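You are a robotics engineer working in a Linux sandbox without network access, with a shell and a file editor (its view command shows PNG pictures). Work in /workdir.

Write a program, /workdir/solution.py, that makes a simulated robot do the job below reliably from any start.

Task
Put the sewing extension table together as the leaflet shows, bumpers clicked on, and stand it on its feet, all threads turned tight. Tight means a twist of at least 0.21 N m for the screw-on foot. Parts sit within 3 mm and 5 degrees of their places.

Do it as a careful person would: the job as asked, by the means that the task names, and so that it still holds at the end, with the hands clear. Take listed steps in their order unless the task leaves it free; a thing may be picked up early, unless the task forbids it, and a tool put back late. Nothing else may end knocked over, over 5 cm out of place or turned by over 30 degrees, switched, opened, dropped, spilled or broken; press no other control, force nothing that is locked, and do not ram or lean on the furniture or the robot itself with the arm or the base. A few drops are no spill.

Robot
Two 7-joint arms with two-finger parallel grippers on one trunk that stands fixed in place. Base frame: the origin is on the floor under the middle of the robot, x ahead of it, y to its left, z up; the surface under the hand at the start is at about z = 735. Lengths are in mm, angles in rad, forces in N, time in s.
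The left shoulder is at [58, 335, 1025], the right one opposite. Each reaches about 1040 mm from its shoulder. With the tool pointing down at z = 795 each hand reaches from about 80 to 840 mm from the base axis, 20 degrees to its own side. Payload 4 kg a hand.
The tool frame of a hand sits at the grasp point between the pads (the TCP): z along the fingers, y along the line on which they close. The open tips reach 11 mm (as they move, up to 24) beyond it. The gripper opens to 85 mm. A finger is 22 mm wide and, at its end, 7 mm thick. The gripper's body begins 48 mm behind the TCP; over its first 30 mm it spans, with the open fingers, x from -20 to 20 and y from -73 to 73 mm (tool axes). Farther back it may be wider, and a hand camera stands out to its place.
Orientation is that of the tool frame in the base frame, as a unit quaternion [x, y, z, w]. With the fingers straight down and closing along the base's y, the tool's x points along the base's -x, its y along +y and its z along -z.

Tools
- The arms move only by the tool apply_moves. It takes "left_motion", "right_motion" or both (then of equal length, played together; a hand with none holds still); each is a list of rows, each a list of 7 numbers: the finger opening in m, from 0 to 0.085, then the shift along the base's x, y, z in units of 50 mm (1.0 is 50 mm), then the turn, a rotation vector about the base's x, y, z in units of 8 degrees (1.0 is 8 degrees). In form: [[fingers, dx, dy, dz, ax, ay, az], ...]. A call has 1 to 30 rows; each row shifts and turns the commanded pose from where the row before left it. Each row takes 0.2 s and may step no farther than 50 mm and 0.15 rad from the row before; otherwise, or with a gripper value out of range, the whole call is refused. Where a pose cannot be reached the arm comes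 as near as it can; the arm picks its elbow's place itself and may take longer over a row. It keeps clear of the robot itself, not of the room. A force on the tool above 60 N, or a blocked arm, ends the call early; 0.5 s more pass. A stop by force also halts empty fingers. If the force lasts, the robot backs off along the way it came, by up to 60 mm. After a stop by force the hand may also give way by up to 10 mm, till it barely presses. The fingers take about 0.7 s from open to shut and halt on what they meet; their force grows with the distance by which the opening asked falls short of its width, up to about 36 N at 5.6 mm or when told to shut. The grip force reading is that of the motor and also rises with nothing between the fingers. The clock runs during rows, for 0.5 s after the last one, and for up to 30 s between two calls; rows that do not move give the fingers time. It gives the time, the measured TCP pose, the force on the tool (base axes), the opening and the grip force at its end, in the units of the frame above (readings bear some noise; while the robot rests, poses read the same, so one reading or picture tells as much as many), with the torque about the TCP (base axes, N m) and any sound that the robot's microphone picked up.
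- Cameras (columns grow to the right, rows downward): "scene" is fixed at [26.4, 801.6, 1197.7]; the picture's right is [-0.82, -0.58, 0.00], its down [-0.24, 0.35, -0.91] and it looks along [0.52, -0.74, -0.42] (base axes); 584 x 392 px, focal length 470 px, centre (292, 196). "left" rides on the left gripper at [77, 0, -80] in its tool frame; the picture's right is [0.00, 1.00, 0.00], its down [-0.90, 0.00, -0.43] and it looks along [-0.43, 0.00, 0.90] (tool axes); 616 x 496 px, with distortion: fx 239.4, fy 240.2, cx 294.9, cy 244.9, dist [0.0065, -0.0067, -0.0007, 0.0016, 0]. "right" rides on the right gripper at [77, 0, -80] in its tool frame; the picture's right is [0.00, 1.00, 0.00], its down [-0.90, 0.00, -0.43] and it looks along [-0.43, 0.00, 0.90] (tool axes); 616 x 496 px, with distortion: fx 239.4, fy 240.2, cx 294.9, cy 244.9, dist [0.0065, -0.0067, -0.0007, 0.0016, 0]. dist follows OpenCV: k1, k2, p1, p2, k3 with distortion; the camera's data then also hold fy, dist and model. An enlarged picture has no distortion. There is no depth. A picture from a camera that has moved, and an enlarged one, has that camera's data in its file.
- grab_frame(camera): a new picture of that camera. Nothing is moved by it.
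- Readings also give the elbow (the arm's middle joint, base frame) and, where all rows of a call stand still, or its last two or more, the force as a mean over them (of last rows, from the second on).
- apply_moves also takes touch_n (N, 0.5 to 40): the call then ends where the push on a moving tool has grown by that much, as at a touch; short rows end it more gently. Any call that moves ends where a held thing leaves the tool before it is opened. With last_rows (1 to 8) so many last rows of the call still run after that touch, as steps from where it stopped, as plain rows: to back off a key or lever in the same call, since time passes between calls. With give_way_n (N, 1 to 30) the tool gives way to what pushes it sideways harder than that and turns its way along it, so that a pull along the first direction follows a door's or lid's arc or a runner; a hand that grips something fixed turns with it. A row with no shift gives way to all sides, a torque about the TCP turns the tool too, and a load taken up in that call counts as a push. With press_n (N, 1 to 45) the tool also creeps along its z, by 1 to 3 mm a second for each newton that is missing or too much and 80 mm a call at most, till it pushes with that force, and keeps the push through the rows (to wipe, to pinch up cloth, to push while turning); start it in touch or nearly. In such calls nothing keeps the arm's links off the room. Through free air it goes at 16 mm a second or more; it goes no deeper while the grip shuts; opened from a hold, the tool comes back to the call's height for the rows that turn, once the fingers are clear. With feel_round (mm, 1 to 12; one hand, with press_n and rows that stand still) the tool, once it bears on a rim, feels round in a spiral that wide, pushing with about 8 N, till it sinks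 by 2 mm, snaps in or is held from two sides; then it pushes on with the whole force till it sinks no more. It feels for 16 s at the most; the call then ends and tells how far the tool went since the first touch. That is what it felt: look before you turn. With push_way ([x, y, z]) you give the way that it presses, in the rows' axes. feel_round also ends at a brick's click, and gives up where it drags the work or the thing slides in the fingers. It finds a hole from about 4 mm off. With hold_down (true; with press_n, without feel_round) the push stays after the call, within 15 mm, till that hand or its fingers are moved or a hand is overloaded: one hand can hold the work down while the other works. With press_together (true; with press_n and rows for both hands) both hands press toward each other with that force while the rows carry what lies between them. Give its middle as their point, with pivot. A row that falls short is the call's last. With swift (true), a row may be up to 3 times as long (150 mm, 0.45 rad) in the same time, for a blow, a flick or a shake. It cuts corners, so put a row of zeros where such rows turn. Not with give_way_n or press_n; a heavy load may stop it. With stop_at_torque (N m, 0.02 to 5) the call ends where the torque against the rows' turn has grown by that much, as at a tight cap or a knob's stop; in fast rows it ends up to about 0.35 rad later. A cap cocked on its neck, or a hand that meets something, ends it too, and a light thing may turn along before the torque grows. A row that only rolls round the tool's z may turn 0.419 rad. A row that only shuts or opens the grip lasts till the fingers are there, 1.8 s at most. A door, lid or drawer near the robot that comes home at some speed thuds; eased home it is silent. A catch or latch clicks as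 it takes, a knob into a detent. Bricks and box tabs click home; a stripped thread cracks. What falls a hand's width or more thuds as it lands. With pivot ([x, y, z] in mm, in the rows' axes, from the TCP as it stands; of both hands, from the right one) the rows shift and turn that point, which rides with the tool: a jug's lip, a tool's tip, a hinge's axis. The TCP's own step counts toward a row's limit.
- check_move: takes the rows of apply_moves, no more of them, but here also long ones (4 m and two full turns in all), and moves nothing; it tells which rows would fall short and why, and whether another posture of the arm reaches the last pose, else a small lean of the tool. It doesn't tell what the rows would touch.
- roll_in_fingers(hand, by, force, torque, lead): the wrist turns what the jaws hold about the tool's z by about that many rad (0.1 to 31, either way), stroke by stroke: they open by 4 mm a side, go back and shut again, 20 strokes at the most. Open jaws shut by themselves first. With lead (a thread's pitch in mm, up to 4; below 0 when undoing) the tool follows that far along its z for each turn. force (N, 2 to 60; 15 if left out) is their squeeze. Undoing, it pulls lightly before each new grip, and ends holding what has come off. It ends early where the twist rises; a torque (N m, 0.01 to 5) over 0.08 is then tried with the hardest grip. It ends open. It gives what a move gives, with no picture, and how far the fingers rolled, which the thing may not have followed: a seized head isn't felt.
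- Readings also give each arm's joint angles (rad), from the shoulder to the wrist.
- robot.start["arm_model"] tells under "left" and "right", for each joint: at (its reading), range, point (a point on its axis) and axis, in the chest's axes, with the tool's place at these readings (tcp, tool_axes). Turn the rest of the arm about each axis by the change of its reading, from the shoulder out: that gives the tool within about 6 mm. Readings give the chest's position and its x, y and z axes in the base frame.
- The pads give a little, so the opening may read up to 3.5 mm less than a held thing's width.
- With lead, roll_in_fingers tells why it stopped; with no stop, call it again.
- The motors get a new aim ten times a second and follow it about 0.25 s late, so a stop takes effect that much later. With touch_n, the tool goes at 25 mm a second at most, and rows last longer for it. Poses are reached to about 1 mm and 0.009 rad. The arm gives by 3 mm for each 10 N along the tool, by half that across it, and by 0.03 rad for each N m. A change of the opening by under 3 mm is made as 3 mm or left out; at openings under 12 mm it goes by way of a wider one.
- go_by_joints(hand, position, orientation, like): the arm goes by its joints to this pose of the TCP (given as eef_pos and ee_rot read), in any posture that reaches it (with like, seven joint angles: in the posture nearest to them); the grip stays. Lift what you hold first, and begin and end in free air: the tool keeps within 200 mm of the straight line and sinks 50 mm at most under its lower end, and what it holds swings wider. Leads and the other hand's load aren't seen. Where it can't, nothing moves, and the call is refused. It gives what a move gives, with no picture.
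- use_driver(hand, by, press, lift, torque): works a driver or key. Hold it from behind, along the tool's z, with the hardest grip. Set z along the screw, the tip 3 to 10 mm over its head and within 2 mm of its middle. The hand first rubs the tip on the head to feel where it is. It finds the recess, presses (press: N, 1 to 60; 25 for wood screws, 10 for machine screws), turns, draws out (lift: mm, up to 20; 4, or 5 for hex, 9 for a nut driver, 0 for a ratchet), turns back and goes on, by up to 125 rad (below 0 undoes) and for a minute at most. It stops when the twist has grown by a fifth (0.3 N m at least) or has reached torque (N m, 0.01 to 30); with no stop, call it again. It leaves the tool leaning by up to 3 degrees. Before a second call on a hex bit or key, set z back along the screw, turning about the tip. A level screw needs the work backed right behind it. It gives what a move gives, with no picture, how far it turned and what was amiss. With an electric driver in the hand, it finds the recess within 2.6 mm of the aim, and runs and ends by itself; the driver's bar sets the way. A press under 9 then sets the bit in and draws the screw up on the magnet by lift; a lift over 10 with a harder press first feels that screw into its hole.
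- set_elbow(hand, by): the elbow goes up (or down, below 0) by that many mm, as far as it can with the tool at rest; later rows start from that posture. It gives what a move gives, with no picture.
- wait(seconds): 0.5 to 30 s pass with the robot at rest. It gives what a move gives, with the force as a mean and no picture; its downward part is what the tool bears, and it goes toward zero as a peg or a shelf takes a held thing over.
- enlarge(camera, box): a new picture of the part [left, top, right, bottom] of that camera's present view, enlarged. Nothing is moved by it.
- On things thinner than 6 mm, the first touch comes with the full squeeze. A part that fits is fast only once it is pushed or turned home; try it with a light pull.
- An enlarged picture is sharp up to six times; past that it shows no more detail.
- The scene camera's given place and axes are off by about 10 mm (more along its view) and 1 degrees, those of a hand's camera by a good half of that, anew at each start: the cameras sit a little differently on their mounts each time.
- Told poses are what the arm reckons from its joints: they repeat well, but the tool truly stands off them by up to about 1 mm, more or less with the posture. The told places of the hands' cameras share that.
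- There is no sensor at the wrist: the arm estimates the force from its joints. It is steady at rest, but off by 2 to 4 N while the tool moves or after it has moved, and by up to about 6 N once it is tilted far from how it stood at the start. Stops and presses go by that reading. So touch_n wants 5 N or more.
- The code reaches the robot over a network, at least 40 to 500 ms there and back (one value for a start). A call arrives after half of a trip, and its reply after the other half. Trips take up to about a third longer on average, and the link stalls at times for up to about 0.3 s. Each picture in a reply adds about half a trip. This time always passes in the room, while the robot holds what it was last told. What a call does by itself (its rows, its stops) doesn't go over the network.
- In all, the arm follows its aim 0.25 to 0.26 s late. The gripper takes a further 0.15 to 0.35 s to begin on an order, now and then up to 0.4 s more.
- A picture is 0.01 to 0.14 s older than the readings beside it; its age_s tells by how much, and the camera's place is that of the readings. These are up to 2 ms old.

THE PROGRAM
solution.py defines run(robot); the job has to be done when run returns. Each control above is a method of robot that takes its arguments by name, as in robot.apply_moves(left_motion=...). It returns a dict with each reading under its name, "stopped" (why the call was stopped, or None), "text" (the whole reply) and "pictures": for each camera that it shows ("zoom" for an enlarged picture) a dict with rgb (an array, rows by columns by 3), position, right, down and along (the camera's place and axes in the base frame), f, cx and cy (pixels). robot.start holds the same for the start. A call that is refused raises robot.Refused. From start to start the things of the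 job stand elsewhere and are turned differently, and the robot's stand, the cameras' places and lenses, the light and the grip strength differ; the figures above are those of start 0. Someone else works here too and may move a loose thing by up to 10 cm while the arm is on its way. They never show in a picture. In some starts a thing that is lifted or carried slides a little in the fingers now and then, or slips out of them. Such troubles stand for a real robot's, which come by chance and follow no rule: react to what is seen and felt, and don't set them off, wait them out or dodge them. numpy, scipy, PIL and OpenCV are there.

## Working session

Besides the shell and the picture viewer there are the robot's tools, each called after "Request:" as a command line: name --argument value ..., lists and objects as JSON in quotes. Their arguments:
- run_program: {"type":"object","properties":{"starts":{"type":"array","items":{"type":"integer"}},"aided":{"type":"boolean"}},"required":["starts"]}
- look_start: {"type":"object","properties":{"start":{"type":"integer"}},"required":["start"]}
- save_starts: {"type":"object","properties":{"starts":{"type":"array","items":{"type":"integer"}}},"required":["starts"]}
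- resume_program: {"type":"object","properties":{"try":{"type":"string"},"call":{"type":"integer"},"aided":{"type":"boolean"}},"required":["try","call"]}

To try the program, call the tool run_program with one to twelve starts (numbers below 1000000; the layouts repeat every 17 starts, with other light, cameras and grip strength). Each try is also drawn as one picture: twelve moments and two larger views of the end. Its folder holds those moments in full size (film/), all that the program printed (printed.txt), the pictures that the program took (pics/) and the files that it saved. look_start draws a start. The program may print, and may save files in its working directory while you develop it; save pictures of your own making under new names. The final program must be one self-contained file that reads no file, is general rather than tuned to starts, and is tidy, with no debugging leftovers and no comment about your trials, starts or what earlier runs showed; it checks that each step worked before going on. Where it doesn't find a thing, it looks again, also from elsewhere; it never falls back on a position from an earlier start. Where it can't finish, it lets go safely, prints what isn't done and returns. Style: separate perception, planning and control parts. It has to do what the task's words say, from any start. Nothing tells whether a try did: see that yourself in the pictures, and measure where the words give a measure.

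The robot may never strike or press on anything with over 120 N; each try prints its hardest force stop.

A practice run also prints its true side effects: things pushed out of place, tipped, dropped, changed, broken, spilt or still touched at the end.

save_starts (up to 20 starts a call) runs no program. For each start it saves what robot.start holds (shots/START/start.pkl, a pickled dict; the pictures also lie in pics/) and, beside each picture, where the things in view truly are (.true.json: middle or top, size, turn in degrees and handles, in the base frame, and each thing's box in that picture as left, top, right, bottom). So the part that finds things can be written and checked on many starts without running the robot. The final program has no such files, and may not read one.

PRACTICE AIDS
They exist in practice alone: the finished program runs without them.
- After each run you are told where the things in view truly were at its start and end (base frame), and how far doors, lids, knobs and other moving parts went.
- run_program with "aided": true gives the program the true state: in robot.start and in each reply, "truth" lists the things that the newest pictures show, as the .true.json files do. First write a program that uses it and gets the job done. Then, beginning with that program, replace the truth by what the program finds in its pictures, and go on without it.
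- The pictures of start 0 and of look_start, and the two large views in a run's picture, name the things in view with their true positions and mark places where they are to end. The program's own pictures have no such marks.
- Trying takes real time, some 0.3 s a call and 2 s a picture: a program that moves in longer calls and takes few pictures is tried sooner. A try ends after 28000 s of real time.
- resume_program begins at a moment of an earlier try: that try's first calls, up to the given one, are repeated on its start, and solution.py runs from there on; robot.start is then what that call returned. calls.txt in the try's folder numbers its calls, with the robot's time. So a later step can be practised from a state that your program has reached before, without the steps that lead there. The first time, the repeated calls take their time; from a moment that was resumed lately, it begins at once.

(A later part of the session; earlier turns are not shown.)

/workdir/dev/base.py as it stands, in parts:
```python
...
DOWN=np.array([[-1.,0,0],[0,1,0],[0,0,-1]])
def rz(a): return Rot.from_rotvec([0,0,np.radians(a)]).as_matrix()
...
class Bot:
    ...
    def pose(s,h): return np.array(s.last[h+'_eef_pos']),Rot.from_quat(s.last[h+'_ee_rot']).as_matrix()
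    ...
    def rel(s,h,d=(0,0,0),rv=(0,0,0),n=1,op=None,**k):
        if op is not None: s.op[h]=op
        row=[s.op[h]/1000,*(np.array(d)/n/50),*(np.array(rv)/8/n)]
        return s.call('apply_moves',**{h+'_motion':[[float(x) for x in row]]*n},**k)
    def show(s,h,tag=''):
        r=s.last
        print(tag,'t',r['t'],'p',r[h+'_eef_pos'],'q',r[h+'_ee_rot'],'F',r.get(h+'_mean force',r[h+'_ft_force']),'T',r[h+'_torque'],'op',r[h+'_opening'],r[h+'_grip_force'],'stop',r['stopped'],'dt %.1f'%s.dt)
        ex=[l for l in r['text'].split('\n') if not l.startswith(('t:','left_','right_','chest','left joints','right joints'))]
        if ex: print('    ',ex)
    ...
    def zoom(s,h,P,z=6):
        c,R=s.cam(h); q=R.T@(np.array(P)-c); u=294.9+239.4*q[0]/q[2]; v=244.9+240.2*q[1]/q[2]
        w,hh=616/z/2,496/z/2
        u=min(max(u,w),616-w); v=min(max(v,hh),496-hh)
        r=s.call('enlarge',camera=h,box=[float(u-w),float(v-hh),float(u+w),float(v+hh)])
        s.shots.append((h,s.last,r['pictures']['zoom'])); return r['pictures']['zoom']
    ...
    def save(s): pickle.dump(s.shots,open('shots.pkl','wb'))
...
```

View /workdir/view/m.png

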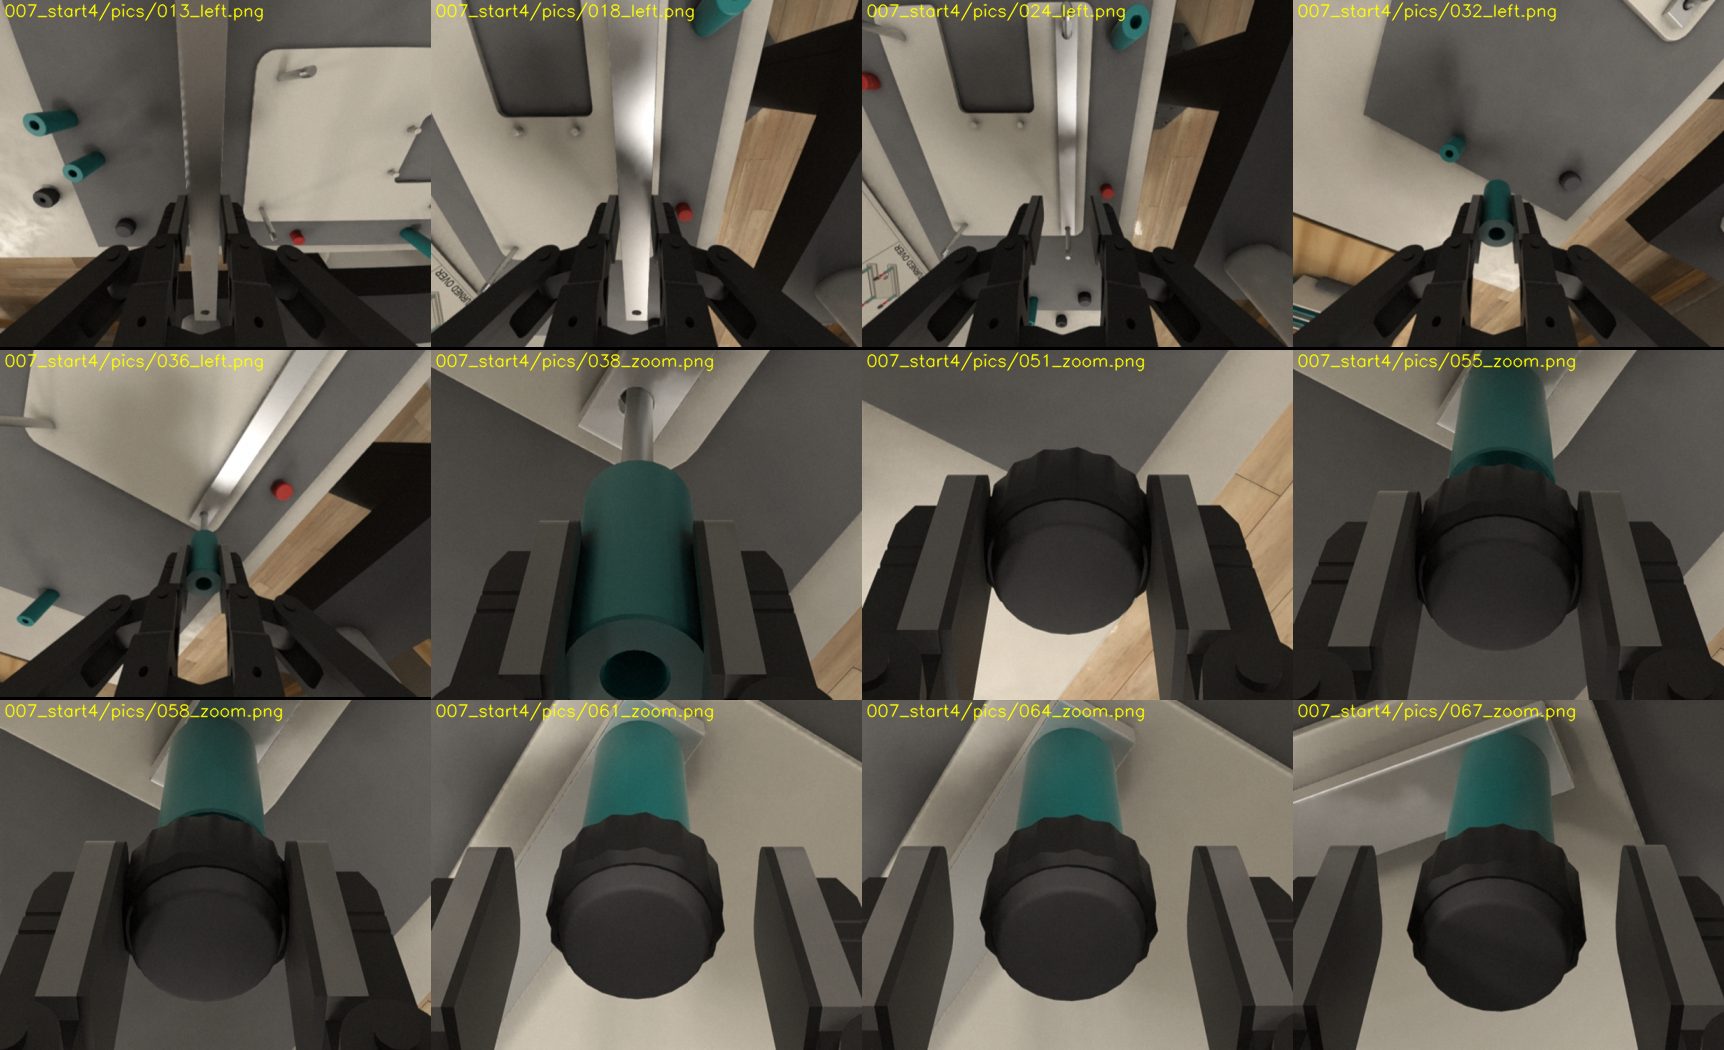

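```bash
cd /workdir
cat > solution.py <<'E'
import sys; sys.path.insert(0,'/workdir/dev')
from base import *
def run(robot):
    b=Bot(robot); b.op['left']=0
    h='left'
    C=np.array([489.89,94.29,749.5]); Rp=rz(-91.41)
    P=C+Rp@[80,-85,8]
    R=rz(88.6)@DOWN
    b.rel('right',op=0)
    b.gj('right',P+[0,0,110],R); b.at('right',P+[0,0,32],R); b.rel('right',(0,0,-12),n=6,touch_n=6); b.show('right','touch')
    b.rel('right',(0,0,-6),n=2); b.show('right','press')
    def roll(a,step=.41,**k):
        n=int(np.ceil(abs(a)/step)); z=b.pose(h)[1][:,2]
        t=b.last['t']
        b.rel(h,rv=np.array([0,0,-1.])*np.degrees(a),n=n,**k)
        Rr=b.pose(h)[1]
        b.show(h,'roll %.1f yaw %.1f %.1fs'%(a,np.degrees(np.arctan2(Rr[1,1],Rr[0,1])),b.last['t']-t)); print('      ',b.last['left_joint angles'],b.last['left_elbow'],b.last['right_ft_force'])
    b.rel(h,(0,0,-2),n=2); b.show(h,'pre')
    roll(2.4)
    for i in range(4):
        b.rel(h,op=38); roll(-5.3); b.rel(h,op=0); b.rel(h,(0,0,-1),n=1); roll(5.3)
    b.rel(h,op=38); roll(-5.3); b.rel(h,op=0); b.rel(h,(0,0,-1),n=1)
    roll(5.3,step=.14*1.3,stop_at_torque=.15)
    b.zoom(h,b.pose(h)[0]+[0,0,-25],4)
    if not b.last['stopped']:
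        b.rel(h,op=38); roll(-5.3); b.rel(h,op=0); roll(5.3,step=.18,stop_at_torque=.15)
    b.rel(h,op=38); roll(-2); b.rel(h,op=0)
    for i in range(14): roll(.08)
    b.save()
E
```

```text
(no output)
```

Request:
resume_program --try "007_start4" --call 46 --aided true

```text
start 4: the program ran to its end; ended at 202 s after 55 calls; force stops 0; side effects: ext brace0 is still touched; ext foot2 is still touched; picture: runs/008_start4/film.png
truly, at the start (base frame, mm): extension table top middle [490.0, 94.0, 778.0], turned -91.0 degrees; table brace middle [494.0, 299.0, 748.0], turned -2.0 degrees; table brace middle [486.0, -111.0, 748.0], turned 0.0 degrees; table leg middle [545.0, 463.0, 767.0], turned -78.0 degrees; table leg middle [346.0, -24.0, 767.0], turned 142.0 degrees; table leg middle [492.0, 445.0, 767.0], turned -37.0 degrees; table leg middle [502.0, -184.0, 767.0], turned 139.0 degrees; red bumper middle [349.0, 158.0, 752.0], turned -144.0 degrees; red bumper middle [630.0, 7.0, 752.0], turned -172.0 degrees; screw-on foot middle [434.0, 541.0, 744.0], turned 73.0 degrees; screw-on foot middle [338.0, -167.0, 753.0], turned -115.0 degrees; screw-on foot middle [378.0, 431.0, 753.0], turned -134.0 degrees; screw-on foot middle [375.0, -255.0, 753.0], turned 101.0 degrees; assembly board middle [490.0, 94.0, 739.0], turned -91.0 degrees; leaflet middle [816.0, 168.0, 868.0], turned -84.0 degrees
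truly, at the end (base frame, mm): extension table top middle [491.0, 95.0, 778.0], turned -91.0 degrees; table brace middle [406.0, 96.0, 754.0], turned -91.0 degrees; table brace middle [486.0, -111.0, 748.0], turned 0.0 degrees; table leg middle [545.0, 463.0, 767.0], turned -78.0 degrees; table leg middle [347.0, -24.0, 767.0], turned 142.0 degrees; table leg middle [408.0, 221.0, 781.0], turned -36.0 degrees; red bumper middle [349.0, 158.0, 752.0], turned -144.0 degrees; red bumper middle [630.0, 7.0, 752.0], turned -172.0 degrees; screw-on foot middle [434.0, 541.0, 744.0], turned 73.0 degrees; screw-on foot middle [338.0, -167.0, 753.0], turned -115.0 degrees; screw-on foot middle [408.0, 221.0, 813.0], turned -138.0 degrees; screw-on foot middle [375.0, -254.0, 753.0], turned 101.0 degrees; assembly board middle [490.0, 94.0, 739.0], turned -91.0 degrees; leaflet middle [816.0, 168.0, 868.0], turned -84.0 degrees
 F [-1.8, 1.0, 0.5] T [0.07, -0.25, 0.17] op 28.5 44.0  dt 4 
       [1.19, 1.087, 1.595, 2.119, -1.14, 1.337, -1.269] [211.0, -14.0, 1215.0] [0.5, 0.3, 0.0]
roll 0.1 yaw 28.7 0.9s t 192.8 [408.0, 221.6, 829.4] F [-1.9, 0.4, -1.2] T [0.11, -0.24, 0.11] op 28.5 44.1  dt 4 
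       [1.19, 1.075, 1.581, 2.115, -1.131, 1.321, -1.199] [210.0, -12.1, 1218.9] [0.5, 0.4, -0.3]
roll 0.1 yaw 24.2 0.9s t 193.7 [408.0, 221.6, 829.4] F [-2.2, 2.4, -1.4] T [-0.44, -0.47, 0.23] op 28.5 43.6  dt 4 
       [1.19, 1.063, 1.569, 2.115, -1.126, 1.306, -1.127] [209.1, -10.1, 1224.0] [0.4, 0.4, 0.0]
roll 0.1 yaw 19.5 0.9s t 194.6 [408.1, 221.6, 829.4] F [-1.4, 1.1, -0.3] T [-0.13, -0.27, 0.28] op 28.5 44.1  dt 4 
       [1.189, 1.049, 1.555, 2.117, -1.119, 1.288, -1.052] [208.0, -6.9, 1229.0] [0.5, 0.3, -0.2]
roll 0.1 yaw 15.1 0.9s t 195.5 [408.1, 221.7, 829.3] F [-0.6, 1.2, -1.6] T [-0.27, -0.34, 0.23] op 28.5 44.0  dt 4 
       [1.189, 1.035, 1.543, 2.117, -1.112, 1.272, -0.981] [206.9, -3.9, 1234.2] [0.5, 0.4, -0.2]
roll 0.1 yaw 10.5 0.9s t 196.4 [408.1, 221.7, 829.3] F [-1.3, 0.9, -1.3] T [-0.26, -0.38, 0.07] op 28.5 44.1  dt 4 
       [1.189, 1.033, 1.541, 2.119, -1.112, 1.269, -0.902] [207.1, -4.1, 1235.0] [0.5, 0.3, 0.0]
roll 0.1 yaw 5.9 0.9s t 197.3 [408.1, 221.7, 829.3] F [-1.8, 1.9, -0.3] T [-0.27, -0.38, 0.02] op 28.5 43.8  dt 4 
       [1.187, 1.019, 1.527, 2.119, -1.105, 1.251, -0.827] [206.0, -1.0, 1240.1] [0.5, 0.3, -0.1]
roll 0.1 yaw 1.0 1.0s t 198.3 [407.9, 221.5, 829.3] F [-1.9, 0.3, -0.7] T [-0.11, -0.37, 0.19] op 28.5 43.9  dt 4 
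       [1.185, 1.004, 1.513, 2.121, -1.098, 1.234, -0.75] [205.0, 2.0, 1244.9] [0.6, 0.4, -0.1]
roll 0.1 yaw -3.4 0.9s t 199.2 [407.9, 221.6, 829.3] F [-1.5, 1.9, -0.6] T [-0.3, -0.39, 0.11] op 28.5 43.8  dt 4 
       [1.183, 0.99, 1.499, 2.121, -1.091, 1.216, -0.681] [205.0, 5.0, 1250.1] [0.6, 0.5, -0.2]
roll 0.1 yaw -7.9 0.9s t 200.1 [407.9, 221.6, 829.3] F [-1.6, 0.3, -1.0] T [0.03, -0.31, 0.12] op 28.5 43.9  dt 4 
       [1.182, 0.976, 1.484, 2.121, -1.084, 1.199, -0.611] [203.7, 8.0, 1254.9] [0.5, 0.4, -0.2]
roll 0.1 yaw -12.2 0.9s t 201.0 [407.9, 221.6, 829.2] F [-1.3, 1.2, -0.9] T [-0.18, -0.11, -0.03] op 28.5 43.5  dt 5 
       [1.182, 0.974, 1.482, 2.122, -1.084, 1.197, -0.534] [203.8, 9.0, 1255.9] [0.4, 0.4, -0.1]
roll 0.1 yaw -16.8 0.9s t 201.9 [408.0, 221.6, 829.2] F [-1.7, 1.5, -0.7] T [-0.24, -0.13, 0.05] op 28.5 44.1  dt 5 
       [1.178, 0.96, 1.466, 2.122, -1.077, 1.18, -0.463] [204.1, 13.0, 1261.1] [0.4, 0.4, -0.1]
```

```bash
cd /workdir; D=$(ls -d runs/* | tail -1); echo $D; head -32 $D/printed.txt | cut -c1-200
```

```text
runs/008_start4
touch t 100.5 [402.9, 16.2, 781.5] F [-0.4, -0.3, 0.4] T [-0.11, 0.05, 0.04] op 0.0 35.3 stopped in row 6 (right hand): the force on the tool changed by as much as was asked; the commanded pose now l 
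press t 101.6 [402.9, 16.2, 781.4] F [-2.7, -3.0, 11.5] T [-0.24, 0.13, 0.05] op 0.0 33.6  dt 6 
pre t 102.7 [408.1, 221.2, 836.3] F [-2.1, -0.1, 4.1] T [0.17, -0.34, 0.02] op 28.5 43.9  dt 6 
roll 2.4 yaw 72.3 2.5s t 105.2 [407.4, 222.5, 835.8] F [-2.8, 1.1, 4.5] T [0.12, -0.1, 0.2] op 28.5 44.0  dt 16 
       [-0.51, 0.981, -1.381, 2.049, 1.091, 1.168, 2.072] [356.9, 508.0, 1264.1] [-2.2, -2.6, 10.8]
roll -5.3 yaw 16.1 4.5s t 112.2 [408.3, 220.5, 834.0] F [-2.0, 0.4, -1.3] T [-0.12, -0.27, 0.15] op 38.1 0.1  dt 24 
       [1.155, 0.852, 1.354, 2.107, -0.984, 1.072, -1.134] [198.9, 41.0, 1297.0] [-2.2, -2.4, 11.0]
roll 5.3 yaw 72.2 4.4s t 118.8 [409.0, 221.0, 832.8] F [-1.3, 2.9, -0.3] T [-0.22, -0.11, 0.08] op 28.8 43.7  dt 31 
       [-0.503, 0.974, -1.361, 2.049, 1.093, 1.147, 2.075] [357.0, 505.0, 1266.1] [-2.1, -2.9, 11.2]
roll -5.3 yaw 16.0 4.6s t 124.8 [408.5, 219.9, 832.7] F [-1.7, 0.7, 0.2] T [-0.08, -0.17, 0.11] op 38.1 0.1  dt 24 
       [1.147, 0.831, 1.321, 2.105, -0.965, 1.04, -1.157] [198.9, 46.9, 1304.1] [-1.8, -2.5, 10.7]
roll 5.3 yaw 72.3 4.6s t 131.6 [409.3, 220.7, 831.5] F [-0.3, 2.3, -0.4] T [-0.21, -0.06, 0.03] op 28.8 43.9  dt 33 
       [-0.494, 0.941, -1.319, 2.051, 1.068, 1.103, 2.096] [351.0, 498.0, 1277.9] [-1.7, -3.7, 11.1]
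roll -5.3 yaw 16.3 4.5s t 137.4 [408.9, 219.9, 831.9] F [-1.6, 1.3, 0.1] T [-0.17, -0.24, 0.13] op 38.4 0.0  dt 26 
       [1.15, 0.846, 1.34, 2.107, -0.983, 1.058, -1.143] [200.0, 42.0, 1299.0] [-1.3, -2.9, 9.9]
roll 5.3 yaw 72.4 4.6s t 144.5 [408.9, 220.7, 830.5] F [-2.0, 5.2, -0.8] T [-0.43, -0.11, 0.28] op 28.8 43.8  dt 33 
       [-0.487, 0.932, -1.304, 2.051, 1.063, 1.091, 2.1] [351.1, 494.9, 1281.1] [-0.9, -2.4, 10.7]
roll -5.3 yaw 16.0 4.7s t 150.3 [408.2, 219.8, 831.5] F [-1.5, 2.4, -1.3] T [-0.51, -0.25, 0.22] op 37.5 0.1  dt 26 
       [1.14, 0.824, 1.306, 2.105, -0.958, 1.03, -1.166] [199.8, 49.9, 1306.1] [-0.8, -2.1, 10.4]
roll 5.3 yaw 72.4 4.5s t 157.1 [407.5, 220.7, 830.5] F [-2.3, 2.0, 2.0] T [-0.1, -0.12, 0.15] op 28.5 43.8  dt 30 
       [-0.476, 0.897, -1.264, 2.054, 1.033, 1.051, 2.126] [344.0, 488.0, 1291.9] [-0.8, -2.1, 10.3]
roll -5.3 yaw 16.3 4.6s t 162.8 [408.7, 220.1, 829.9] F [-1.4, 0.9, -1.2] T [-0.13, -0.26, 0.1] op 38.1 0.0  dt 27 
       [1.143, 0.843, 1.321, 2.103, -0.976, 1.045, -1.152] [200.8, 44.9, 1300.0] [-1.0, -1.8, 10.2]
roll 5.3 yaw 72.6 7.5s t 172.5 [408.9, 220.9, 829.0] F [1.4, 4.0, 0.4] T [-0.27, 0.02, 0.24] op 28.8 43.8  dt 56 
       [0.099, 0.492, -0.271, 2.072, 0.227, 0.607, 2.92] [257.0, 316.3, 1395.9] [-0.6, -1.8, 10.7]
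roll -5.3 yaw 16.4 5.0s t 179.2 [408.0, 220.1, 829.0] F [-2.0, 0.7, 0.0] T [-0.04, -0.39, 0.22] op 38.1 0.0  dt 28 
       [1.187, 1.031, 1.534, 2.114, -1.108, 1.269, -1.012] [207.1, -3.1, 1236.0] [-0.3, -1.5, 10.3]
roll 5.3 yaw -67.7 3.6s t 184.0 [407.7, 221.5, 829.2] F [-4.1, 0.2, 0.5] T [0.03, -0.47, 0.16] op 28.8 44.1 stopped in row 9 (left hand): the torque grew by the amount asked; the commanded pose is now
       [1.124, 0.806, 1.283, 2.121, -0.969, 1.0, 0.311] [202.0, 57.1, 1312.2] [0.6, 0.3, -0.4]
roll -2.0 yaw 47.3 2.5s t 187.6 [408.0, 221.1, 829.5] F [-0.6, 0.4, -0.4] T [-0.19, -0.04, 0.17] op 37.5 0.1  dt 10 
       [1.192, 1.119, 1.621, 2.11, -1.145, 1.377, -1.51] [211.9, -20.2, 1203.2] [0.5, 0.2, 0.0]
roll 0.1 yaw 42.6 0.9s t 190.1 [407.9, 221.6, 829.4] F [-1.0, 1.1, -0.3] T [-0.12, -0.18, 0.04] op 28.5 43.6  dt 4 
```

```bash
cd /workdir
tail -3 runs/008_start4/calls.txt
cat > solution.py <<'E'
import sys; sys.path.insert(0,'/workdir/dev')
from base import *
def run(robot):
    b=Bot(robot); b.op['left']=0; b.op['right']=0
    h='left'
    b.rel('right',(0,0,15)); b.rel('right',op=34); 
    p,R=b.pose('right'); b.at('right',[403.6,16.2,775.5],R); b.show('right','cage')
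    def roll(a,step=.15,**k):
        n=int(np.ceil(abs(a)/step))
        t=b.last['t']
        b.rel(h,rv=np.array([0,0,-1.])*np.degrees(a),n=n,**k)
        Rr=b.pose(h)[1]; r=b.last
        ex=[l for l in r['text'].split('\n') if l.startswith('heard')]
        print('roll %.2f yaw %.1f %.1fs dt %.1f'%(a,np.degrees(np.arctan2(Rr[1,1],Rr[0,1])),r['t']-t,b.dt),r['left_eef_pos'][2],r['left_torque'][2],r['left_ft_force'],r['right_ft_force'],r['left_opening'],r['left_joint angles'][2::4],ex,r['stopped'])
    b.rel(h,op=38); roll(-1.5); 
    b.rel('right',op=0); b.show('right','grip'); roll(-.6); b.rel(h,op=0)
    for i in range(36):
        roll(.15)
        if i%3==0: b.zoom(h,b.pose(h)[0]+[0,0,-25],4)
        if b.last['left_joint angles'][6]>2.8: break
    b.save()
E
```

```text
99 200.1 s apply_moves
100 201.0 s apply_moves
101 201.9 s apply_moves
```

Request:
resume_program --try "008_start4" --call 101 --aided true

```text
start 4: the program ran to its end; ended at 251 s after 57 calls; force stops 0; side effects: ext brace0 is still touched; ext foot2 is still touched; picture: runs/009_start4/film.png
truly, at the start (base frame, mm): extension table top middle [490.0, 94.0, 778.0], turned -91.0 degrees; table brace middle [494.0, 299.0, 748.0], turned -2.0 degrees; table brace middle [486.0, -111.0, 748.0], turned 0.0 degrees; table leg middle [545.0, 463.0, 767.0], turned -78.0 degrees; table leg middle [346.0, -24.0, 767.0], turned 142.0 degrees; table leg middle [492.0, 445.0, 767.0], turned -37.0 degrees; table leg middle [502.0, -184.0, 767.0], turned 139.0 degrees; red bumper middle [349.0, 158.0, 752.0], turned -144.0 degrees; red bumper middle [630.0, 7.0, 752.0], turned -172.0 degrees; screw-on foot middle [434.0, 541.0, 744.0], turned 73.0 degrees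; screw-on foot middle [338.0, -167.0, 753.0], turned -115.0 degrees; screw-on foot middle [378.0, 431.0, 753.0], turned -134.0 degrees; screw-on foot middle [375.0, -255.0, 753.0], turned 101.0 degrees; assembly board middle [490.0, 94.0, 739.0], turned -91.0 degrees; leaflet middle [816.0, 168.0, 868.0], turned -84.0 degrees
truly, at the end (base frame, mm): extension table top middle [490.0, 94.0, 778.0], turned -92.0 degrees; table brace middle [405.0, 96.0, 754.0], turned -92.0 degrees; table brace middle [486.0, -111.0, 748.0], turned 0.0 degrees; table leg middle [545.0, 463.0, 767.0], turned -78.0 degrees; table leg middle [347.0, -24.0, 767.0], turned 142.0 degrees; table leg middle [409.0, 221.0, 781.0], turned -38.0 degrees; table leg middle [503.0, -184.0, 767.0], turned 139.0 degrees; red bumper middle [349.0, 158.0, 752.0], turned -144.0 degrees; red bumper middle [630.0, 7.0, 752.0], turned -172.0 degrees; screw-on foot middle [434.0, 541.0, 744.0], turned 73.0 degrees; screw-on foot middle [338.0, -167.0, 753.0], turned -115.0 degrees; screw-on foot middle [409.0, 221.0, 813.0], turned 14.0 degrees; screw-on foot middle [375.0, -254.0, 753.0], turned 101.0 degrees; assembly board middle [490.0, 94.0, 739.0], turned -91.0 degrees; leaflet middle [816.0, 168.0, 868.0], turned -84.0 degrees
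 [0.7, 0.7, -1.8] 28.5 [1.162, -0.817] [] None
roll 0.15 yaw -17.0 1.2s dt 5.2 828.6 0.12 [-0.4, 0.2, 1.3] [-0.2, -1.2, -2.4] 28.5 [1.122, -0.695] [] None
roll 0.15 yaw -25.7 0.9s dt 4.6 828.6 0.32 [-0.5, 1.5, -0.9] [0.0, -1.3, -1.2] 28.5 [1.082, -0.572] [] None
roll 0.15 yaw -34.0 0.9s dt 4.3 828.6 0.32 [1.0, 3.1, -0.3] [0.0, -1.6, -0.1] 28.5 [1.042, -0.459] [] None
roll 0.15 yaw -42.4 1.2s dt 6.3 828.6 0.5 [-1.7, 1.8, 0.7] [-0.8, 0.0, 0.4] 28.5 [1.014, -0.332] [] None
roll 0.15 yaw -51.0 0.9s dt 5.5 828.5 0.48 [-0.5, 1.0, 2.6] [-2.3, -0.1, -1.0] 28.5 [0.97, -0.213] [] None
roll 0.15 yaw -59.5 0.9s dt 5.7 828.5 0.47 [-0.3, 1.7, -0.3] [-2.6, -0.9, -1.2] 28.5 [0.923, -0.096] [] None
roll 0.15 yaw -67.9 1.2s dt 6.3 828.6 0.58 [-0.1, 1.4, -0.2] [-2.5, 0.3, -1.4] 28.5 [0.894, 0.026] [] None
roll 0.15 yaw -76.2 0.9s dt 4.8 828.6 0.43 [0.0, 2.1, 0.3] [-1.8, 0.1, -1.7] 28.5 [0.852, 0.138] [] None
roll 0.15 yaw -84.8 0.9s dt 4.5 828.5 0.68 [-0.4, 0.3, 0.9] [-2.2, 0.2, -1.7] 28.5 [0.801, 0.26] [] None
roll 0.15 yaw -93.6 1.3s dt 5.8 828.5 0.67 [1.0, 0.6, -0.8] [-2.4, 0.1, -1.6] 28.5 [0.754, 0.377] [] None
roll 0.15 yaw -101.9 0.9s dt 4.5 828.5 0.31 [0.7, 1.3, 1.3] [-2.8, -0.1, -1.9] 28.8 [0.73, 0.503] [] None
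roll 0.15 yaw -111.0 0.9s dt 4.2 828.5 0.41 [-1.1, 1.8, -0.5] [0.1, -1.4, -1.7] 28.8 [0.682, 0.621] [] None
roll 0.15 yaw -119.7 1.2s dt 4.8 828.5 0.12 [0.6, 3.0, -0.7] [-1.7, -2.7, 0.4] 28.5 [0.634, 0.735] [] None
roll 0.15 yaw -127.7 0.9s dt 5.2 828.5 0.63 [-0.9, 3.9, -0.1] [-0.4, -2.2, 0.3] 28.8 [0.588, 0.843] [] None
roll 0.15 yaw -136.2 0.9s dt 4.0 828.5 0.97 [0.3, 4.0, -0.3] [-1.9, -2.5, 2.0] 28.8 [0.564, 0.97] [] None
roll 0.15 yaw -145.0 1.2s dt 5.4 828.5 0.66 [-0.3, 4.1, -0.4] [-1.1, -3.8, 0.7] 28.8 [0.513, 1.091] [] None
roll 0.15 yaw -153.4 0.9s dt 4.7 828.5 0.78 [0.2, 2.7, 0.1] [-1.6, -4.3, 1.0] 28.5 [0.468, 1.197] [] None
roll 0.15 yaw -162.2 0.9s dt 4.7 828.5 0.59 [1.6, 3.9, 1.1] [-1.6, -4.0, -0.5] 28.8 [0.417, 1.316] [] None
roll 0.15 yaw -171.2 1.2s dt 5.5 828.7 0.26 [0.2, 1.3, 0.0] [-2.6, -3.8, -1.1] 28.8 [0.374, 1.424] [] None
roll 0.15 yaw -179.8 0.9s dt 4.5 828.5 0.55 [1.8, 1.8, 0.5] [-2.8, -2.8, -1.4] 28.5 [0.353, 1.56] [] None
roll 0.15 yaw 172.2 1.0s dt 4.8 828.6 0.82 [1.4, 3.3, 0.7] [-2.2, -1.8, -0.9] 28.8 [0.302, 1.674] [] None
roll 0.15 yaw 163.3 1.1s dt 4.8 828.6 0.59 [0.6, 3.2, 0.5] [-2.6, -2.1, -1.9] 28.5 [0.257, 1.782] [] None
roll 0.15 yaw 154.5 1.2s dt 5.7 828.5 0.7 [0.9, 3.3, 0.7] [-2.2, -1.4, -1.7] 28.8 [0.209, 1.895] [] None
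```

```bash
cd /workdir; D=$(ls -d runs/* | tail -1); echo $D; head -22 $D/printed.txt | cut -c1-200
```

```text
runs/009_start4
cage t 205.9 [404.1, 16.2, 775.7] F [-0.2, -0.4, -0.4] T [-0.02, -0.06, 0.09] op 33.9 0.2  dt 2 
roll -1.50 yaw 69.1 2.8s dt 1.5 829.1 -0.02 [-1.6, 0.7, -0.1] [-0.2, -0.4, -0.5] 38.1 [1.513, -1.941] [] None
grip t 211.4 [403.9, 16.3, 775.6] F [-0.51, -0.48, -0.21] T [0.12, -0.08, 0.2] op 21.9 43.9  dt 3 
roll -0.60 yaw 103.2 1.5s dt 4.8 829.2 0.11 [-2.1, -0.3, -0.8] [-1.2, -0.2, -0.2] 38.1 [1.527, -2.527] [] None
roll 0.15 yaw 94.5 0.9s dt 3.3 829.1 0.15 [-0.2, 2.0, 0.4] [-0.4, -1.1, 1.7] 28.5 [1.503, -2.391] [] None
roll 0.15 yaw 85.8 1.2s dt 4.1 829.1 0.01 [-1.5, 0.5, 0.4] [0.1, -0.7, -0.9] 28.5 [1.477, -2.255] [] None
roll 0.15 yaw 77.4 0.8s dt 3.7 829.0 -0.04 [-1.7, 1.4, -0.2] [-0.3, 1.2, -0.2] 28.5 [1.45, -2.124] [] None
roll 0.15 yaw 68.9 1.0s dt 4.0 829.0 0.11 [-0.7, 0.5, 0.1] [0.0, 0.3, -2.9] 28.5 [1.436, -1.986] [] None
roll 0.15 yaw 60.2 1.2s dt 3.7 829.0 0.17 [-1.0, 1.1, 0.2] [-0.6, 0.9, -1.3] 28.5 [1.407, -1.852] [] None
roll 0.15 yaw 51.7 0.9s dt 3.5 828.9 -0.03 [-1.3, 0.9, -0.5] [-0.7, -0.4, -1.7] 28.5 [1.377, -1.723] [] None
roll 0.15 yaw 42.9 0.9s dt 3.9 828.8 0.21 [-0.5, 0.0, -0.6] [-0.4, -1.2, -1.2] 28.5 [1.346, -1.59] [] None
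roll 0.15 yaw 34.3 1.4s dt 4.6 828.8 0.06 [-2.7, -0.1, 1.0] [-0.3, -2.1, -0.7] 28.5 [1.326, -1.45] [] None
roll 0.15 yaw 25.7 0.9s dt 3.9 828.8 0.08 [-1.4, 1.8, 0.5] [0.5, -0.3, -1.6] 28.5 [1.293, -1.323] [] None
roll 0.15 yaw 17.2 0.8s dt 3.9 828.7 0.13 [-1.3, 1.1, 0.1] [1.1, 0.7, -1.6] 28.5 [1.258, -1.199] [] None
roll 0.15 yaw 8.7 1.3s dt 4.1 828.7 0.19 [-2.5, 0.5, 1.2] [-0.1, -0.6, -1.4] 28.5 [1.223, -1.073] [] None
roll 0.15 yaw 0.1 0.9s dt 4.3 828.7 0.17 [-1.6, 0.9, 0.2] [1.3, 0.0, -1.1] 28.5 [1.201, -0.939] [] None
roll 0.15 yaw -8.3 0.9s dt 5.4 828.6 0.15 [-0.8, 1.4, 1.5] [0.7, 0.7, -1.8] 28.5 [1.162, -0.817] [] None
roll 0.15 yaw -17.0 1.2s dt 5.2 828.6 0.12 [-0.4, 0.2, 1.3] [-0.2, -1.2, -2.4] 28.5 [1.122, -0.695] [] None
roll 0.15 yaw -25.7 0.9s dt 4.6 828.6 0.32 [-0.5, 1.5, -0.9] [0.0, -1.3, -1.2] 28.5 [1.082, -0.572] [] None
roll 0.15 yaw -34.0 0.9s dt 4.3 828.6 0.32 [1.0, 3.1, -0.3] [0.0, -1.6, -0.1] 28.5 [1.042, -0.459] [] None
roll 0.15 yaw -42.4 1.2s dt 6.3 828.6 0.5 [-1.7, 1.8, 0.7] [-0.8, 0.0, 0.4] 28.5 [1.014, -0.332] [] None
roll 0.15 yaw -51.0 0.9s dt 5.5 828.5 0.48 [-0.5, 1.0, 2.6] [-2.3, -0.1, -1.0] 28.5 [0.97, -0.213] [] None
```

```bash
cd /workdir
cat > solution.py <<'E'
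import sys; sys.path.insert(0,'/workdir/dev')
from base import *
def run(robot):
    t0=time.time()
    b=Bot(robot)
    for i in range(3):
        b.rel('left',(0,0,30),n=15); b.rel('left',(0,0,-30),n=15)
    b.rel('left',op=0);b.rel('right',op=0); b.rel('left',n=3)
    print(round(t0%10000),round(time.time()-t0),b.last['t'],b.last['left_grip_force'],b.last['right_grip_force'])
E
(for i in $(seq 1 12); do sleep 8; top -bn1 | head -12 | tail -6 | cut -c1-90; done > /tmp/top.txt 2>&1 &)
```

```text
(no output)
```

Request:
run_program --starts '[21,38,55,72,89,106]'

```text
start 21: the program ran to its end; ended at 28 s after 9 calls; force stops 0; side effects: none; picture: runs/010_start21/film.png
truly, at the start (base frame, mm): extension table top middle [490.0, 94.0, 778.0], turned -91.0 degrees; table brace middle [493.0, 299.0, 748.0], turned -2.0 degrees; table brace middle [486.0, -111.0, 748.0], turned 0.0 degrees; table leg middle [545.0, 463.0, 767.0], turned -78.0 degrees; table leg middle [346.0, -24.0, 767.0], turned 142.0 degrees; table leg middle [492.0, 445.0, 767.0], turned -37.0 degrees; table leg middle [502.0, -184.0, 767.0], turned 139.0 degrees; red bumper middle [349.0, 158.0, 752.0], turned -144.0 degrees; red bumper middle [630.0, 7.0, 752.0], turned -172.0 degrees; screw-on foot middle [434.0, 541.0, 744.0], turned 73.0 degrees; screw-on foot middle [338.0, -167.0, 753.0], turned -115.0 degrees; screw-on foot middle [378.0, 432.0, 753.0], turned -134.0 degrees; screw-on foot middle [375.0, -255.0, 753.0], turned 101.0 degrees; assembly board middle [490.0, 94.0, 739.0], turned -91.0 degrees; leaflet middle [816.0, 168.0, 868.0], turned -84.0 degrees
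truly, at the end (base frame, mm): extension table top middle [490.0, 94.0, 778.0], turned -91.0 degrees; table brace middle [493.0, 299.0, 748.0], turned -2.0 degrees; table brace middle [486.0, -111.0, 748.0], turned 0.0 degrees; table leg middle [545.0, 463.0, 767.0], turned -78.0 degrees; table leg middle [346.0, -24.0, 767.0], turned 142.0 degrees; table leg middle [492.0, 445.0, 767.0], turned -37.0 degrees; table leg middle [502.0, -184.0, 767.0], turned 139.0 degrees; red bumper middle [349.0, 158.0, 752.0], turned -144.0 degrees; red bumper middle [630.0, 7.0, 752.0], turned -172.0 degrees; screw-on foot middle [434.0, 541.0, 744.0], turned 73.0 degrees; screw-on foot middle [338.0, -167.0, 753.0], turned -115.0 degrees; screw-on foot middle [378.0, 432.0, 753.0], turned -134.0 degrees; screw-on foot middle [375.0, -255.0, 753.0], turned 101.0 degrees; assembly board middle [490.0, 94.0, 739.0], turned -91.0 degrees; leaflet middle [816.0, 168.0, 868.0], turned -84.0 degrees
5050 19 27.4 30.8 31.5

start 38: the program ran to its end; ended at 30 s after 9 calls; force stops 0; side effects: none; picture: runs/010_start38/film.png
truly, at the start (base frame, mm): extension table top middle [490.0, 94.0, 778.0], turned -91.0 degrees; table brace middle [494.0, 299.0, 748.0], turned -2.0 degrees; table brace middle [486.0, -111.0, 748.0], turned 0.0 degrees; table leg middle [545.0, 463.0, 767.0], turned -78.0 degrees; table leg middle [346.0, -24.0, 767.0], turned 142.0 degrees; table leg middle [492.0, 445.0, 767.0], turned -37.0 degrees; table leg middle [502.0, -184.0, 767.0], turned 139.0 degrees; red bumper middle [349.0, 158.0, 752.0], turned -144.0 degrees; red bumper middle [630.0, 7.0, 752.0], turned -172.0 degrees; screw-on foot middle [434.0, 541.0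, 744.0], turned 73.0 degrees; screw-on foot middle [338.0, -167.0, 753.0], turned -115.0 degrees; screw-on foot middle [378.0, 431.0, 753.0], turned -134.0 degrees; screw-on foot middle [375.0, -255.0, 753.0], turned 101.0 degrees; assembly board middle [490.0, 94.0, 739.0], turned -91.0 degrees; leaflet middle [816.0, 168.0, 868.0], turned -84.0 degrees
truly, at the end (base frame, mm): extension table top middle [490.0, 94.0, 778.0], turned -91.0 degrees; table brace middle [494.0, 299.0, 748.0], turned -2.0 degrees; table brace middle [486.0, -111.0, 748.0], turned 0.0 degrees; table leg middle [545.0, 463.0, 767.0], turned -78.0 degrees; table leg middle [346.0, -24.0, 767.0], turned 142.0 degrees; table leg middle [492.0, 445.0, 767.0], turned -37.0 degrees; table leg middle [502.0, -184.0, 767.0], turned 139.0 degrees; red bumper middle [349.0, 158.0, 752.0], turned -144.0 degrees; red bumper middle [630.0, 7.0, 752.0], turned -172.0 degrees; screw-on foot middle [434.0, 541.0, 744.0], turned 73.0 degrees; screw-on foot middle [338.0, -167.0, 753.0], turned -115.0 degrees; screw-on foot middle [378.0, 431.0, 753.0], turned -134.0 degrees; screw-on foot middle [375.0, -255.0, 753.0], turned 101.0 degrees; assembly board middle [490.0, 94.0, 739.0], turned -91.0 degrees; leaflet middle [816.0, 168.0, 868.0], turned -84.0 degrees
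5050 19 30.0 26.7 28.9

start 55: the program ran to its end; ended at 28 s after 9 calls; force stops 0; side effects: none; picture: runs/010_start55/film.png
truly, at the start (base frame, mm): extension table top middle [490.0, 94.0, 778.0], turned -91.0 degrees; table brace middle [494.0, 299.0, 748.0], turned -2.0 degrees; table brace middle [486.0, -111.0, 748.0], turned 0.0 degrees; table leg middle [545.0, 463.0, 767.0], turned -78.0 degrees; table leg middle [346.0, -24.0, 767.0], turned 142.0 degrees; table leg middle [492.0, 445.0, 767.0], turned -37.0 degrees; table leg middle [502.0, -184.0, 767.0], turned 139.0 degrees; red bumper middle [349.0, 158.0, 752.0], turned -144.0 degrees; red bumper middle [630.0, 7.0, 752.0], turned -172.0 degrees; screw-on foot middle [434.0, 541.0, 744.0], turned 73.0 degrees; screw-on foot middle [338.0, -167.0, 753.0], turned -115.0 degrees; screw-on foot middle [378.0, 431.0, 753.0], turned -134.0 degrees; screw-on foot middle [375.0, -255.0, 753.0], turned 101.0 degrees; assembly board middle [490.0, 94.0, 739.0], turned -91.0 degrees
truly, at the end (base frame, mm): extension table top middle [490.0, 94.0, 778.0], turned -91.0 degrees; table brace middle [494.0, 299.0, 748.0], turned -2.0 degrees; table brace middle [486.0, -111.0, 748.0], turned 0.0 degrees; table leg middle [545.0, 463.0, 767.0], turned -78.0 degrees; table leg middle [346.0, -24.0, 767.0], turned 142.0 degrees; table leg middle [492.0, 445.0, 767.0], turned -37.0 degrees; table leg middle [502.0, -184.0, 767.0], turned 139.0 degrees; red bumper middle [349.0, 158.0, 752.0], turned -144.0 degrees; red bumper middle [630.0, 7.0, 752.0], turned -172.0 degrees; screw-on foot middle [434.0, 541.0, 744.0], turned 73.0 degrees; screw-on foot middle [338.0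, -167.0, 753.0], turned -115.0 degrees; screw-on foot middle [378.0, 431.0, 753.0], turned -134.0 degrees; screw-on foot middle [375.0, -255.0, 753.0], turned 101.0 degrees; assembly board middle [490.0, 94.0, 739.0], turned -91.0 degrees
5067 17 27.6 24.6 24.3

start 72: the program ran to its end; ended at 27 s after 9 calls; force stops 0; side effects: none; picture: runs/010_start72/film.png
truly, at the start (base frame, mm): extension table top middle [490.0, 94.0, 778.0], turned -91.0 degrees; table brace middle [493.0, 299.0, 748.0], turned -2.0 degrees; table brace middle [486.0, -111.0, 748.0], turned 0.0 degrees; table leg middle [545.0, 463.0, 767.0], turned -78.0 degrees; table leg middle [346.0, -24.0, 767.0], turned 142.0 degrees; table leg middle [492.0, 445.0, 767.0], turned -37.0 degrees; table leg middle [502.0, -184.0, 767.0], turned 139.0 degrees; red bumper middle [349.0, 158.0, 752.0], turned -144.0 degrees; red bumper middle [630.0, 7.0, 752.0], turned -172.0 degrees; screw-on foot middle [434.0, 541.0, 744.0], turned 73.0 degrees; screw-on foot middle [338.0, -167.0, 753.0], turned -115.0 degrees; screw-on foot middle [378.0, 432.0, 753.0], turned -134.0 degrees; screw-on foot middle [375.0, -255.0, 753.0], turned 101.0 degrees; assembly board middle [490.0, 94.0, 739.0], turned -91.0 degrees; leaflet middle [816.0, 168.0, 868.0], turned -84.0 degrees
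truly, at the end (base frame, mm): extension table top middle [490.0, 94.0, 778.0], turned -91.0 degrees; table brace middle [493.0, 299.0, 748.0], turned -2.0 degrees; table brace middle [486.0, -111.0, 748.0], turned 0.0 degrees; table leg middle [545.0, 463.0, 767.0], turned -78.0 degrees; table leg middle [346.0, -24.0, 767.0], turned 142.0 degrees; table leg middle [492.0, 445.0, 767.0], turned -37.0 degrees; table leg middle [502.0, -184.0, 767.0], turned 139.0 degrees; red bumper middle [349.0, 158.0, 752.0], turned -144.0 degrees; red bumper middle [630.0, 7.0, 752.0], turned -172.0 degrees; screw-on foot middle [434.0, 541.0, 744.0], turned 73.0 degrees; screw-on foot middle [338.0, -167.0, 753.0], turned -115.0 degrees; screw-on foot middle [378.0, 432.0, 753.0], turned -134.0 degrees; screw-on foot middle [375.0, -255.0, 753.0], turned 101.0 degrees; assembly board middle [490.0, 94.0, 739.0], turned -91.0 degrees; leaflet middle [816.0, 168.0, 868.0], turned -84.0 degrees
5050 18 27.3 25.4 24.3

start 89: the program ran to its end; ended at 29 s after 9 calls; force stops 0; side effects: none; picture: runs/010_start89/film.png
truly, at the start (base frame, mm): extension table top middle [490.0, 94.0, 778.0], turned -91.0 degrees; table brace middle [494.0, 299.0, 748.0], turned -2.0 degrees; table brace middle [486.0, -111.0, 748.0], turned 0.0 degrees; table leg middle [545.0, 463.0, 767.0], turned -78.0 degrees; table leg middle [346.0, -24.0, 767.0], turned 142.0 degrees; table leg middle [492.0, 445.0, 767.0], turned -37.0 degrees; table leg middle [502.0, -184.0, 767.0], turned 139.0 degrees; red bumper middle [349.0, 158.0, 752.0], turned -144.0 degrees; red bumper middle [630.0, 7.0, 752.0], turned -172.0 degrees; screw-on foot middle [434.0, 541.0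, 744.0], turned 73.0 degrees; screw-on foot middle [338.0, -167.0, 753.0], turned -115.0 degrees; screw-on foot middle [378.0, 431.0, 753.0], turned -134.0 degrees; screw-on foot middle [375.0, -255.0, 753.0], turned 101.0 degrees; assembly board middle [490.0, 94.0, 739.0], turned -91.0 degrees; leaflet middle [816.0, 168.0, 868.0], turned -84.0 degrees
truly, at the end (base frame, mm): extension table top middle [490.0, 94.0, 778.0], turned -91.0 degrees; table brace middle [494.0, 299.0, 748.0], turned -2.0 degrees; table brace middle [486.0, -111.0, 748.0], turned 0.0 degrees; table leg middle [545.0, 463.0, 767.0], turned -78.0 degrees; table leg middle [346.0, -24.0, 767.0], turned 142.0 degrees; table leg middle [492.0, 445.0, 767.0], turned -37.0 degrees; table leg middle [502.0, -184.0, 767.0], turned 139.0 degrees; red bumper middle [349.0, 158.0, 752.0], turned -144.0 degrees; red bumper middle [630.0, 7.0, 752.0], turned -172.0 degrees; screw-on foot middle [434.0, 541.0, 744.0], turned 73.0 degrees; screw-on foot middle [338.0, -167.0, 753.0], turned -115.0 degrees; screw-on foot middle [378.0, 431.0, 753.0], turned -134.0 degrees; screw-on foot middle [375.0, -255.0, 753.0], turned 101.0 degrees; assembly board middle [490.0, 94.0, 739.0], turned -91.0 degrees; leaflet middle [816.0, 168.0, 868.0], turned -84.0 degrees
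5051 19 29.1 29.7 29.1

start 106: the program ran to its end; ended at 27 s after 9 calls; force stops 0; side effects: none; picture: runs/010_start106/film.png
truly, at the start (base frame, mm): extension table top middle [490.0, 94.0, 778.0], turned -91.0 degrees; table brace middle [493.0, 299.0, 748.0], turned -2.0 degrees; table brace middle [486.0, -111.0, 748.0], turned 0.0 degrees; table leg middle [545.0, 463.0, 767.0], turned -78.0 degrees; table leg middle [346.0, -24.0, 767.0], turned 142.0 degrees; table leg middle [492.0, 445.0, 767.0], turned -37.0 degrees; table leg middle [502.0, -184.0, 767.0], turned 139.0 degrees; red bumper middle [349.0, 158.0, 752.0], turned -144.0 degrees; red bumper middle [630.0, 7.0, 752.0], turned -172.0 degrees; screw-on foot middle [434.0, 541.0, 744.0], turned 73.0 degrees; screw-on foot middle [338.0, -167.0, 753.0], turned -115.0 degrees; screw-on foot middle [378.0, 432.0, 753.0], turned -134.0 degrees; screw-on foot middle [375.0, -255.0, 753.0], turned 101.0 degrees; assembly board middle [490.0, 94.0, 739.0], turned -91.0 degrees; leaflet middle [816.0, 168.0, 868.0], turned -84.0 degrees
truly, at the end (base frame, mm): extension table top middle [490.0, 94.0, 778.0], turned -91.0 degrees; table brace middle [493.0, 299.0, 748.0], turned -2.0 degrees; table brace middle [486.0, -111.0, 748.0], turned 0.0 degrees; table leg middle [545.0, 463.0, 767.0], turned -78.0 degrees; table leg middle [346.0, -24.0, 767.0], turned 142.0 degrees; table leg middle [492.0, 445.0, 767.0], turned -37.0 degrees; table leg middle [502.0, -184.0, 767.0], turned 139.0 degrees; red bumper middle [349.0, 158.0, 752.0], turned -144.0 degrees; red bumper middle [630.0, 7.0, 752.0], turned -172.0 degrees; screw-on foot middle [434.0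, 541.0, 744.0], turned 73.0 degrees; screw-on foot middle [338.0, -167.0, 753.0], turned -115.0 degrees; screw-on foot middle [378.0, 432.0, 753.0], turned -134.0 degrees; screw-on foot middle [375.0, -255.0, 753.0], turned 101.0 degrees; assembly board middle [490.0, 94.0, 739.0], turned -91.0 degrees; leaflet middle [816.0, 168.0, 868.0], turned -84.0 degrees
5067 17 26.7 33.2 24.1
```

```bash
cd /workdir; cat runs/01[0-9]*/printed.txt; head -14 /tmp/top.txt
```

```text
5067 17 26.7 33.2 24.1
5050 19 27.4 30.8 31.5
5050 19 30.0 26.7 28.9
5067 17 27.6 24.6 24.3
5050 18 27.3 25.4 24.3
5051 19 29.1 29.7 29.1
  PID USER      PR  NI    VIRT    RES    SHR S  %CPU  %MEM     TIME+ COMMAND
    1 root      10 -10   65180  12980   9992 S   0.0   0.3   0:08.20 process_a+
    2 root      20   0       0      0      0 S   0.0   0.0   0:00.00 kthreadd
    3 root      20   0       0      0      0 S   0.0   0.0   0:00.00 pool_work+
    4 root       0 -20       0      0      0 I   0.0   0.0   0:00.00 kworker/R+
    5 root       0 -20       0      0      0 I   0.0   0.0   0:00.00 kworker/R+
  PID USER      PR  NI    VIRT    RES    SHR S  %CPU  %MEM     TIME+ COMMAND
    1 root      10 -10   64664  12668   9992 S   0.0   0.3   0:08.22 process_a+
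    2 root      20   0       0      0      0 S   0.0   0.0   0:00.00 kthreadd
    3 root      20   0       0      0      0 S   0.0   0.0   0:00.00 pool_work+
    4 root       0 -20       0      0      0 I   0.0   0.0   0:00.00 kworker/R+
    5 root       0 -20       0      0      0 I   0.0   0.0   0:00.00 kworker/R+
  PID USER      PR  NI    VIRT    RES    SHR S  %CPU  %MEM     TIME+ COMMAND
    1 root      10 -10   64676  12676   9992 S   0.0   0.3   0:08.22 process_a+
```

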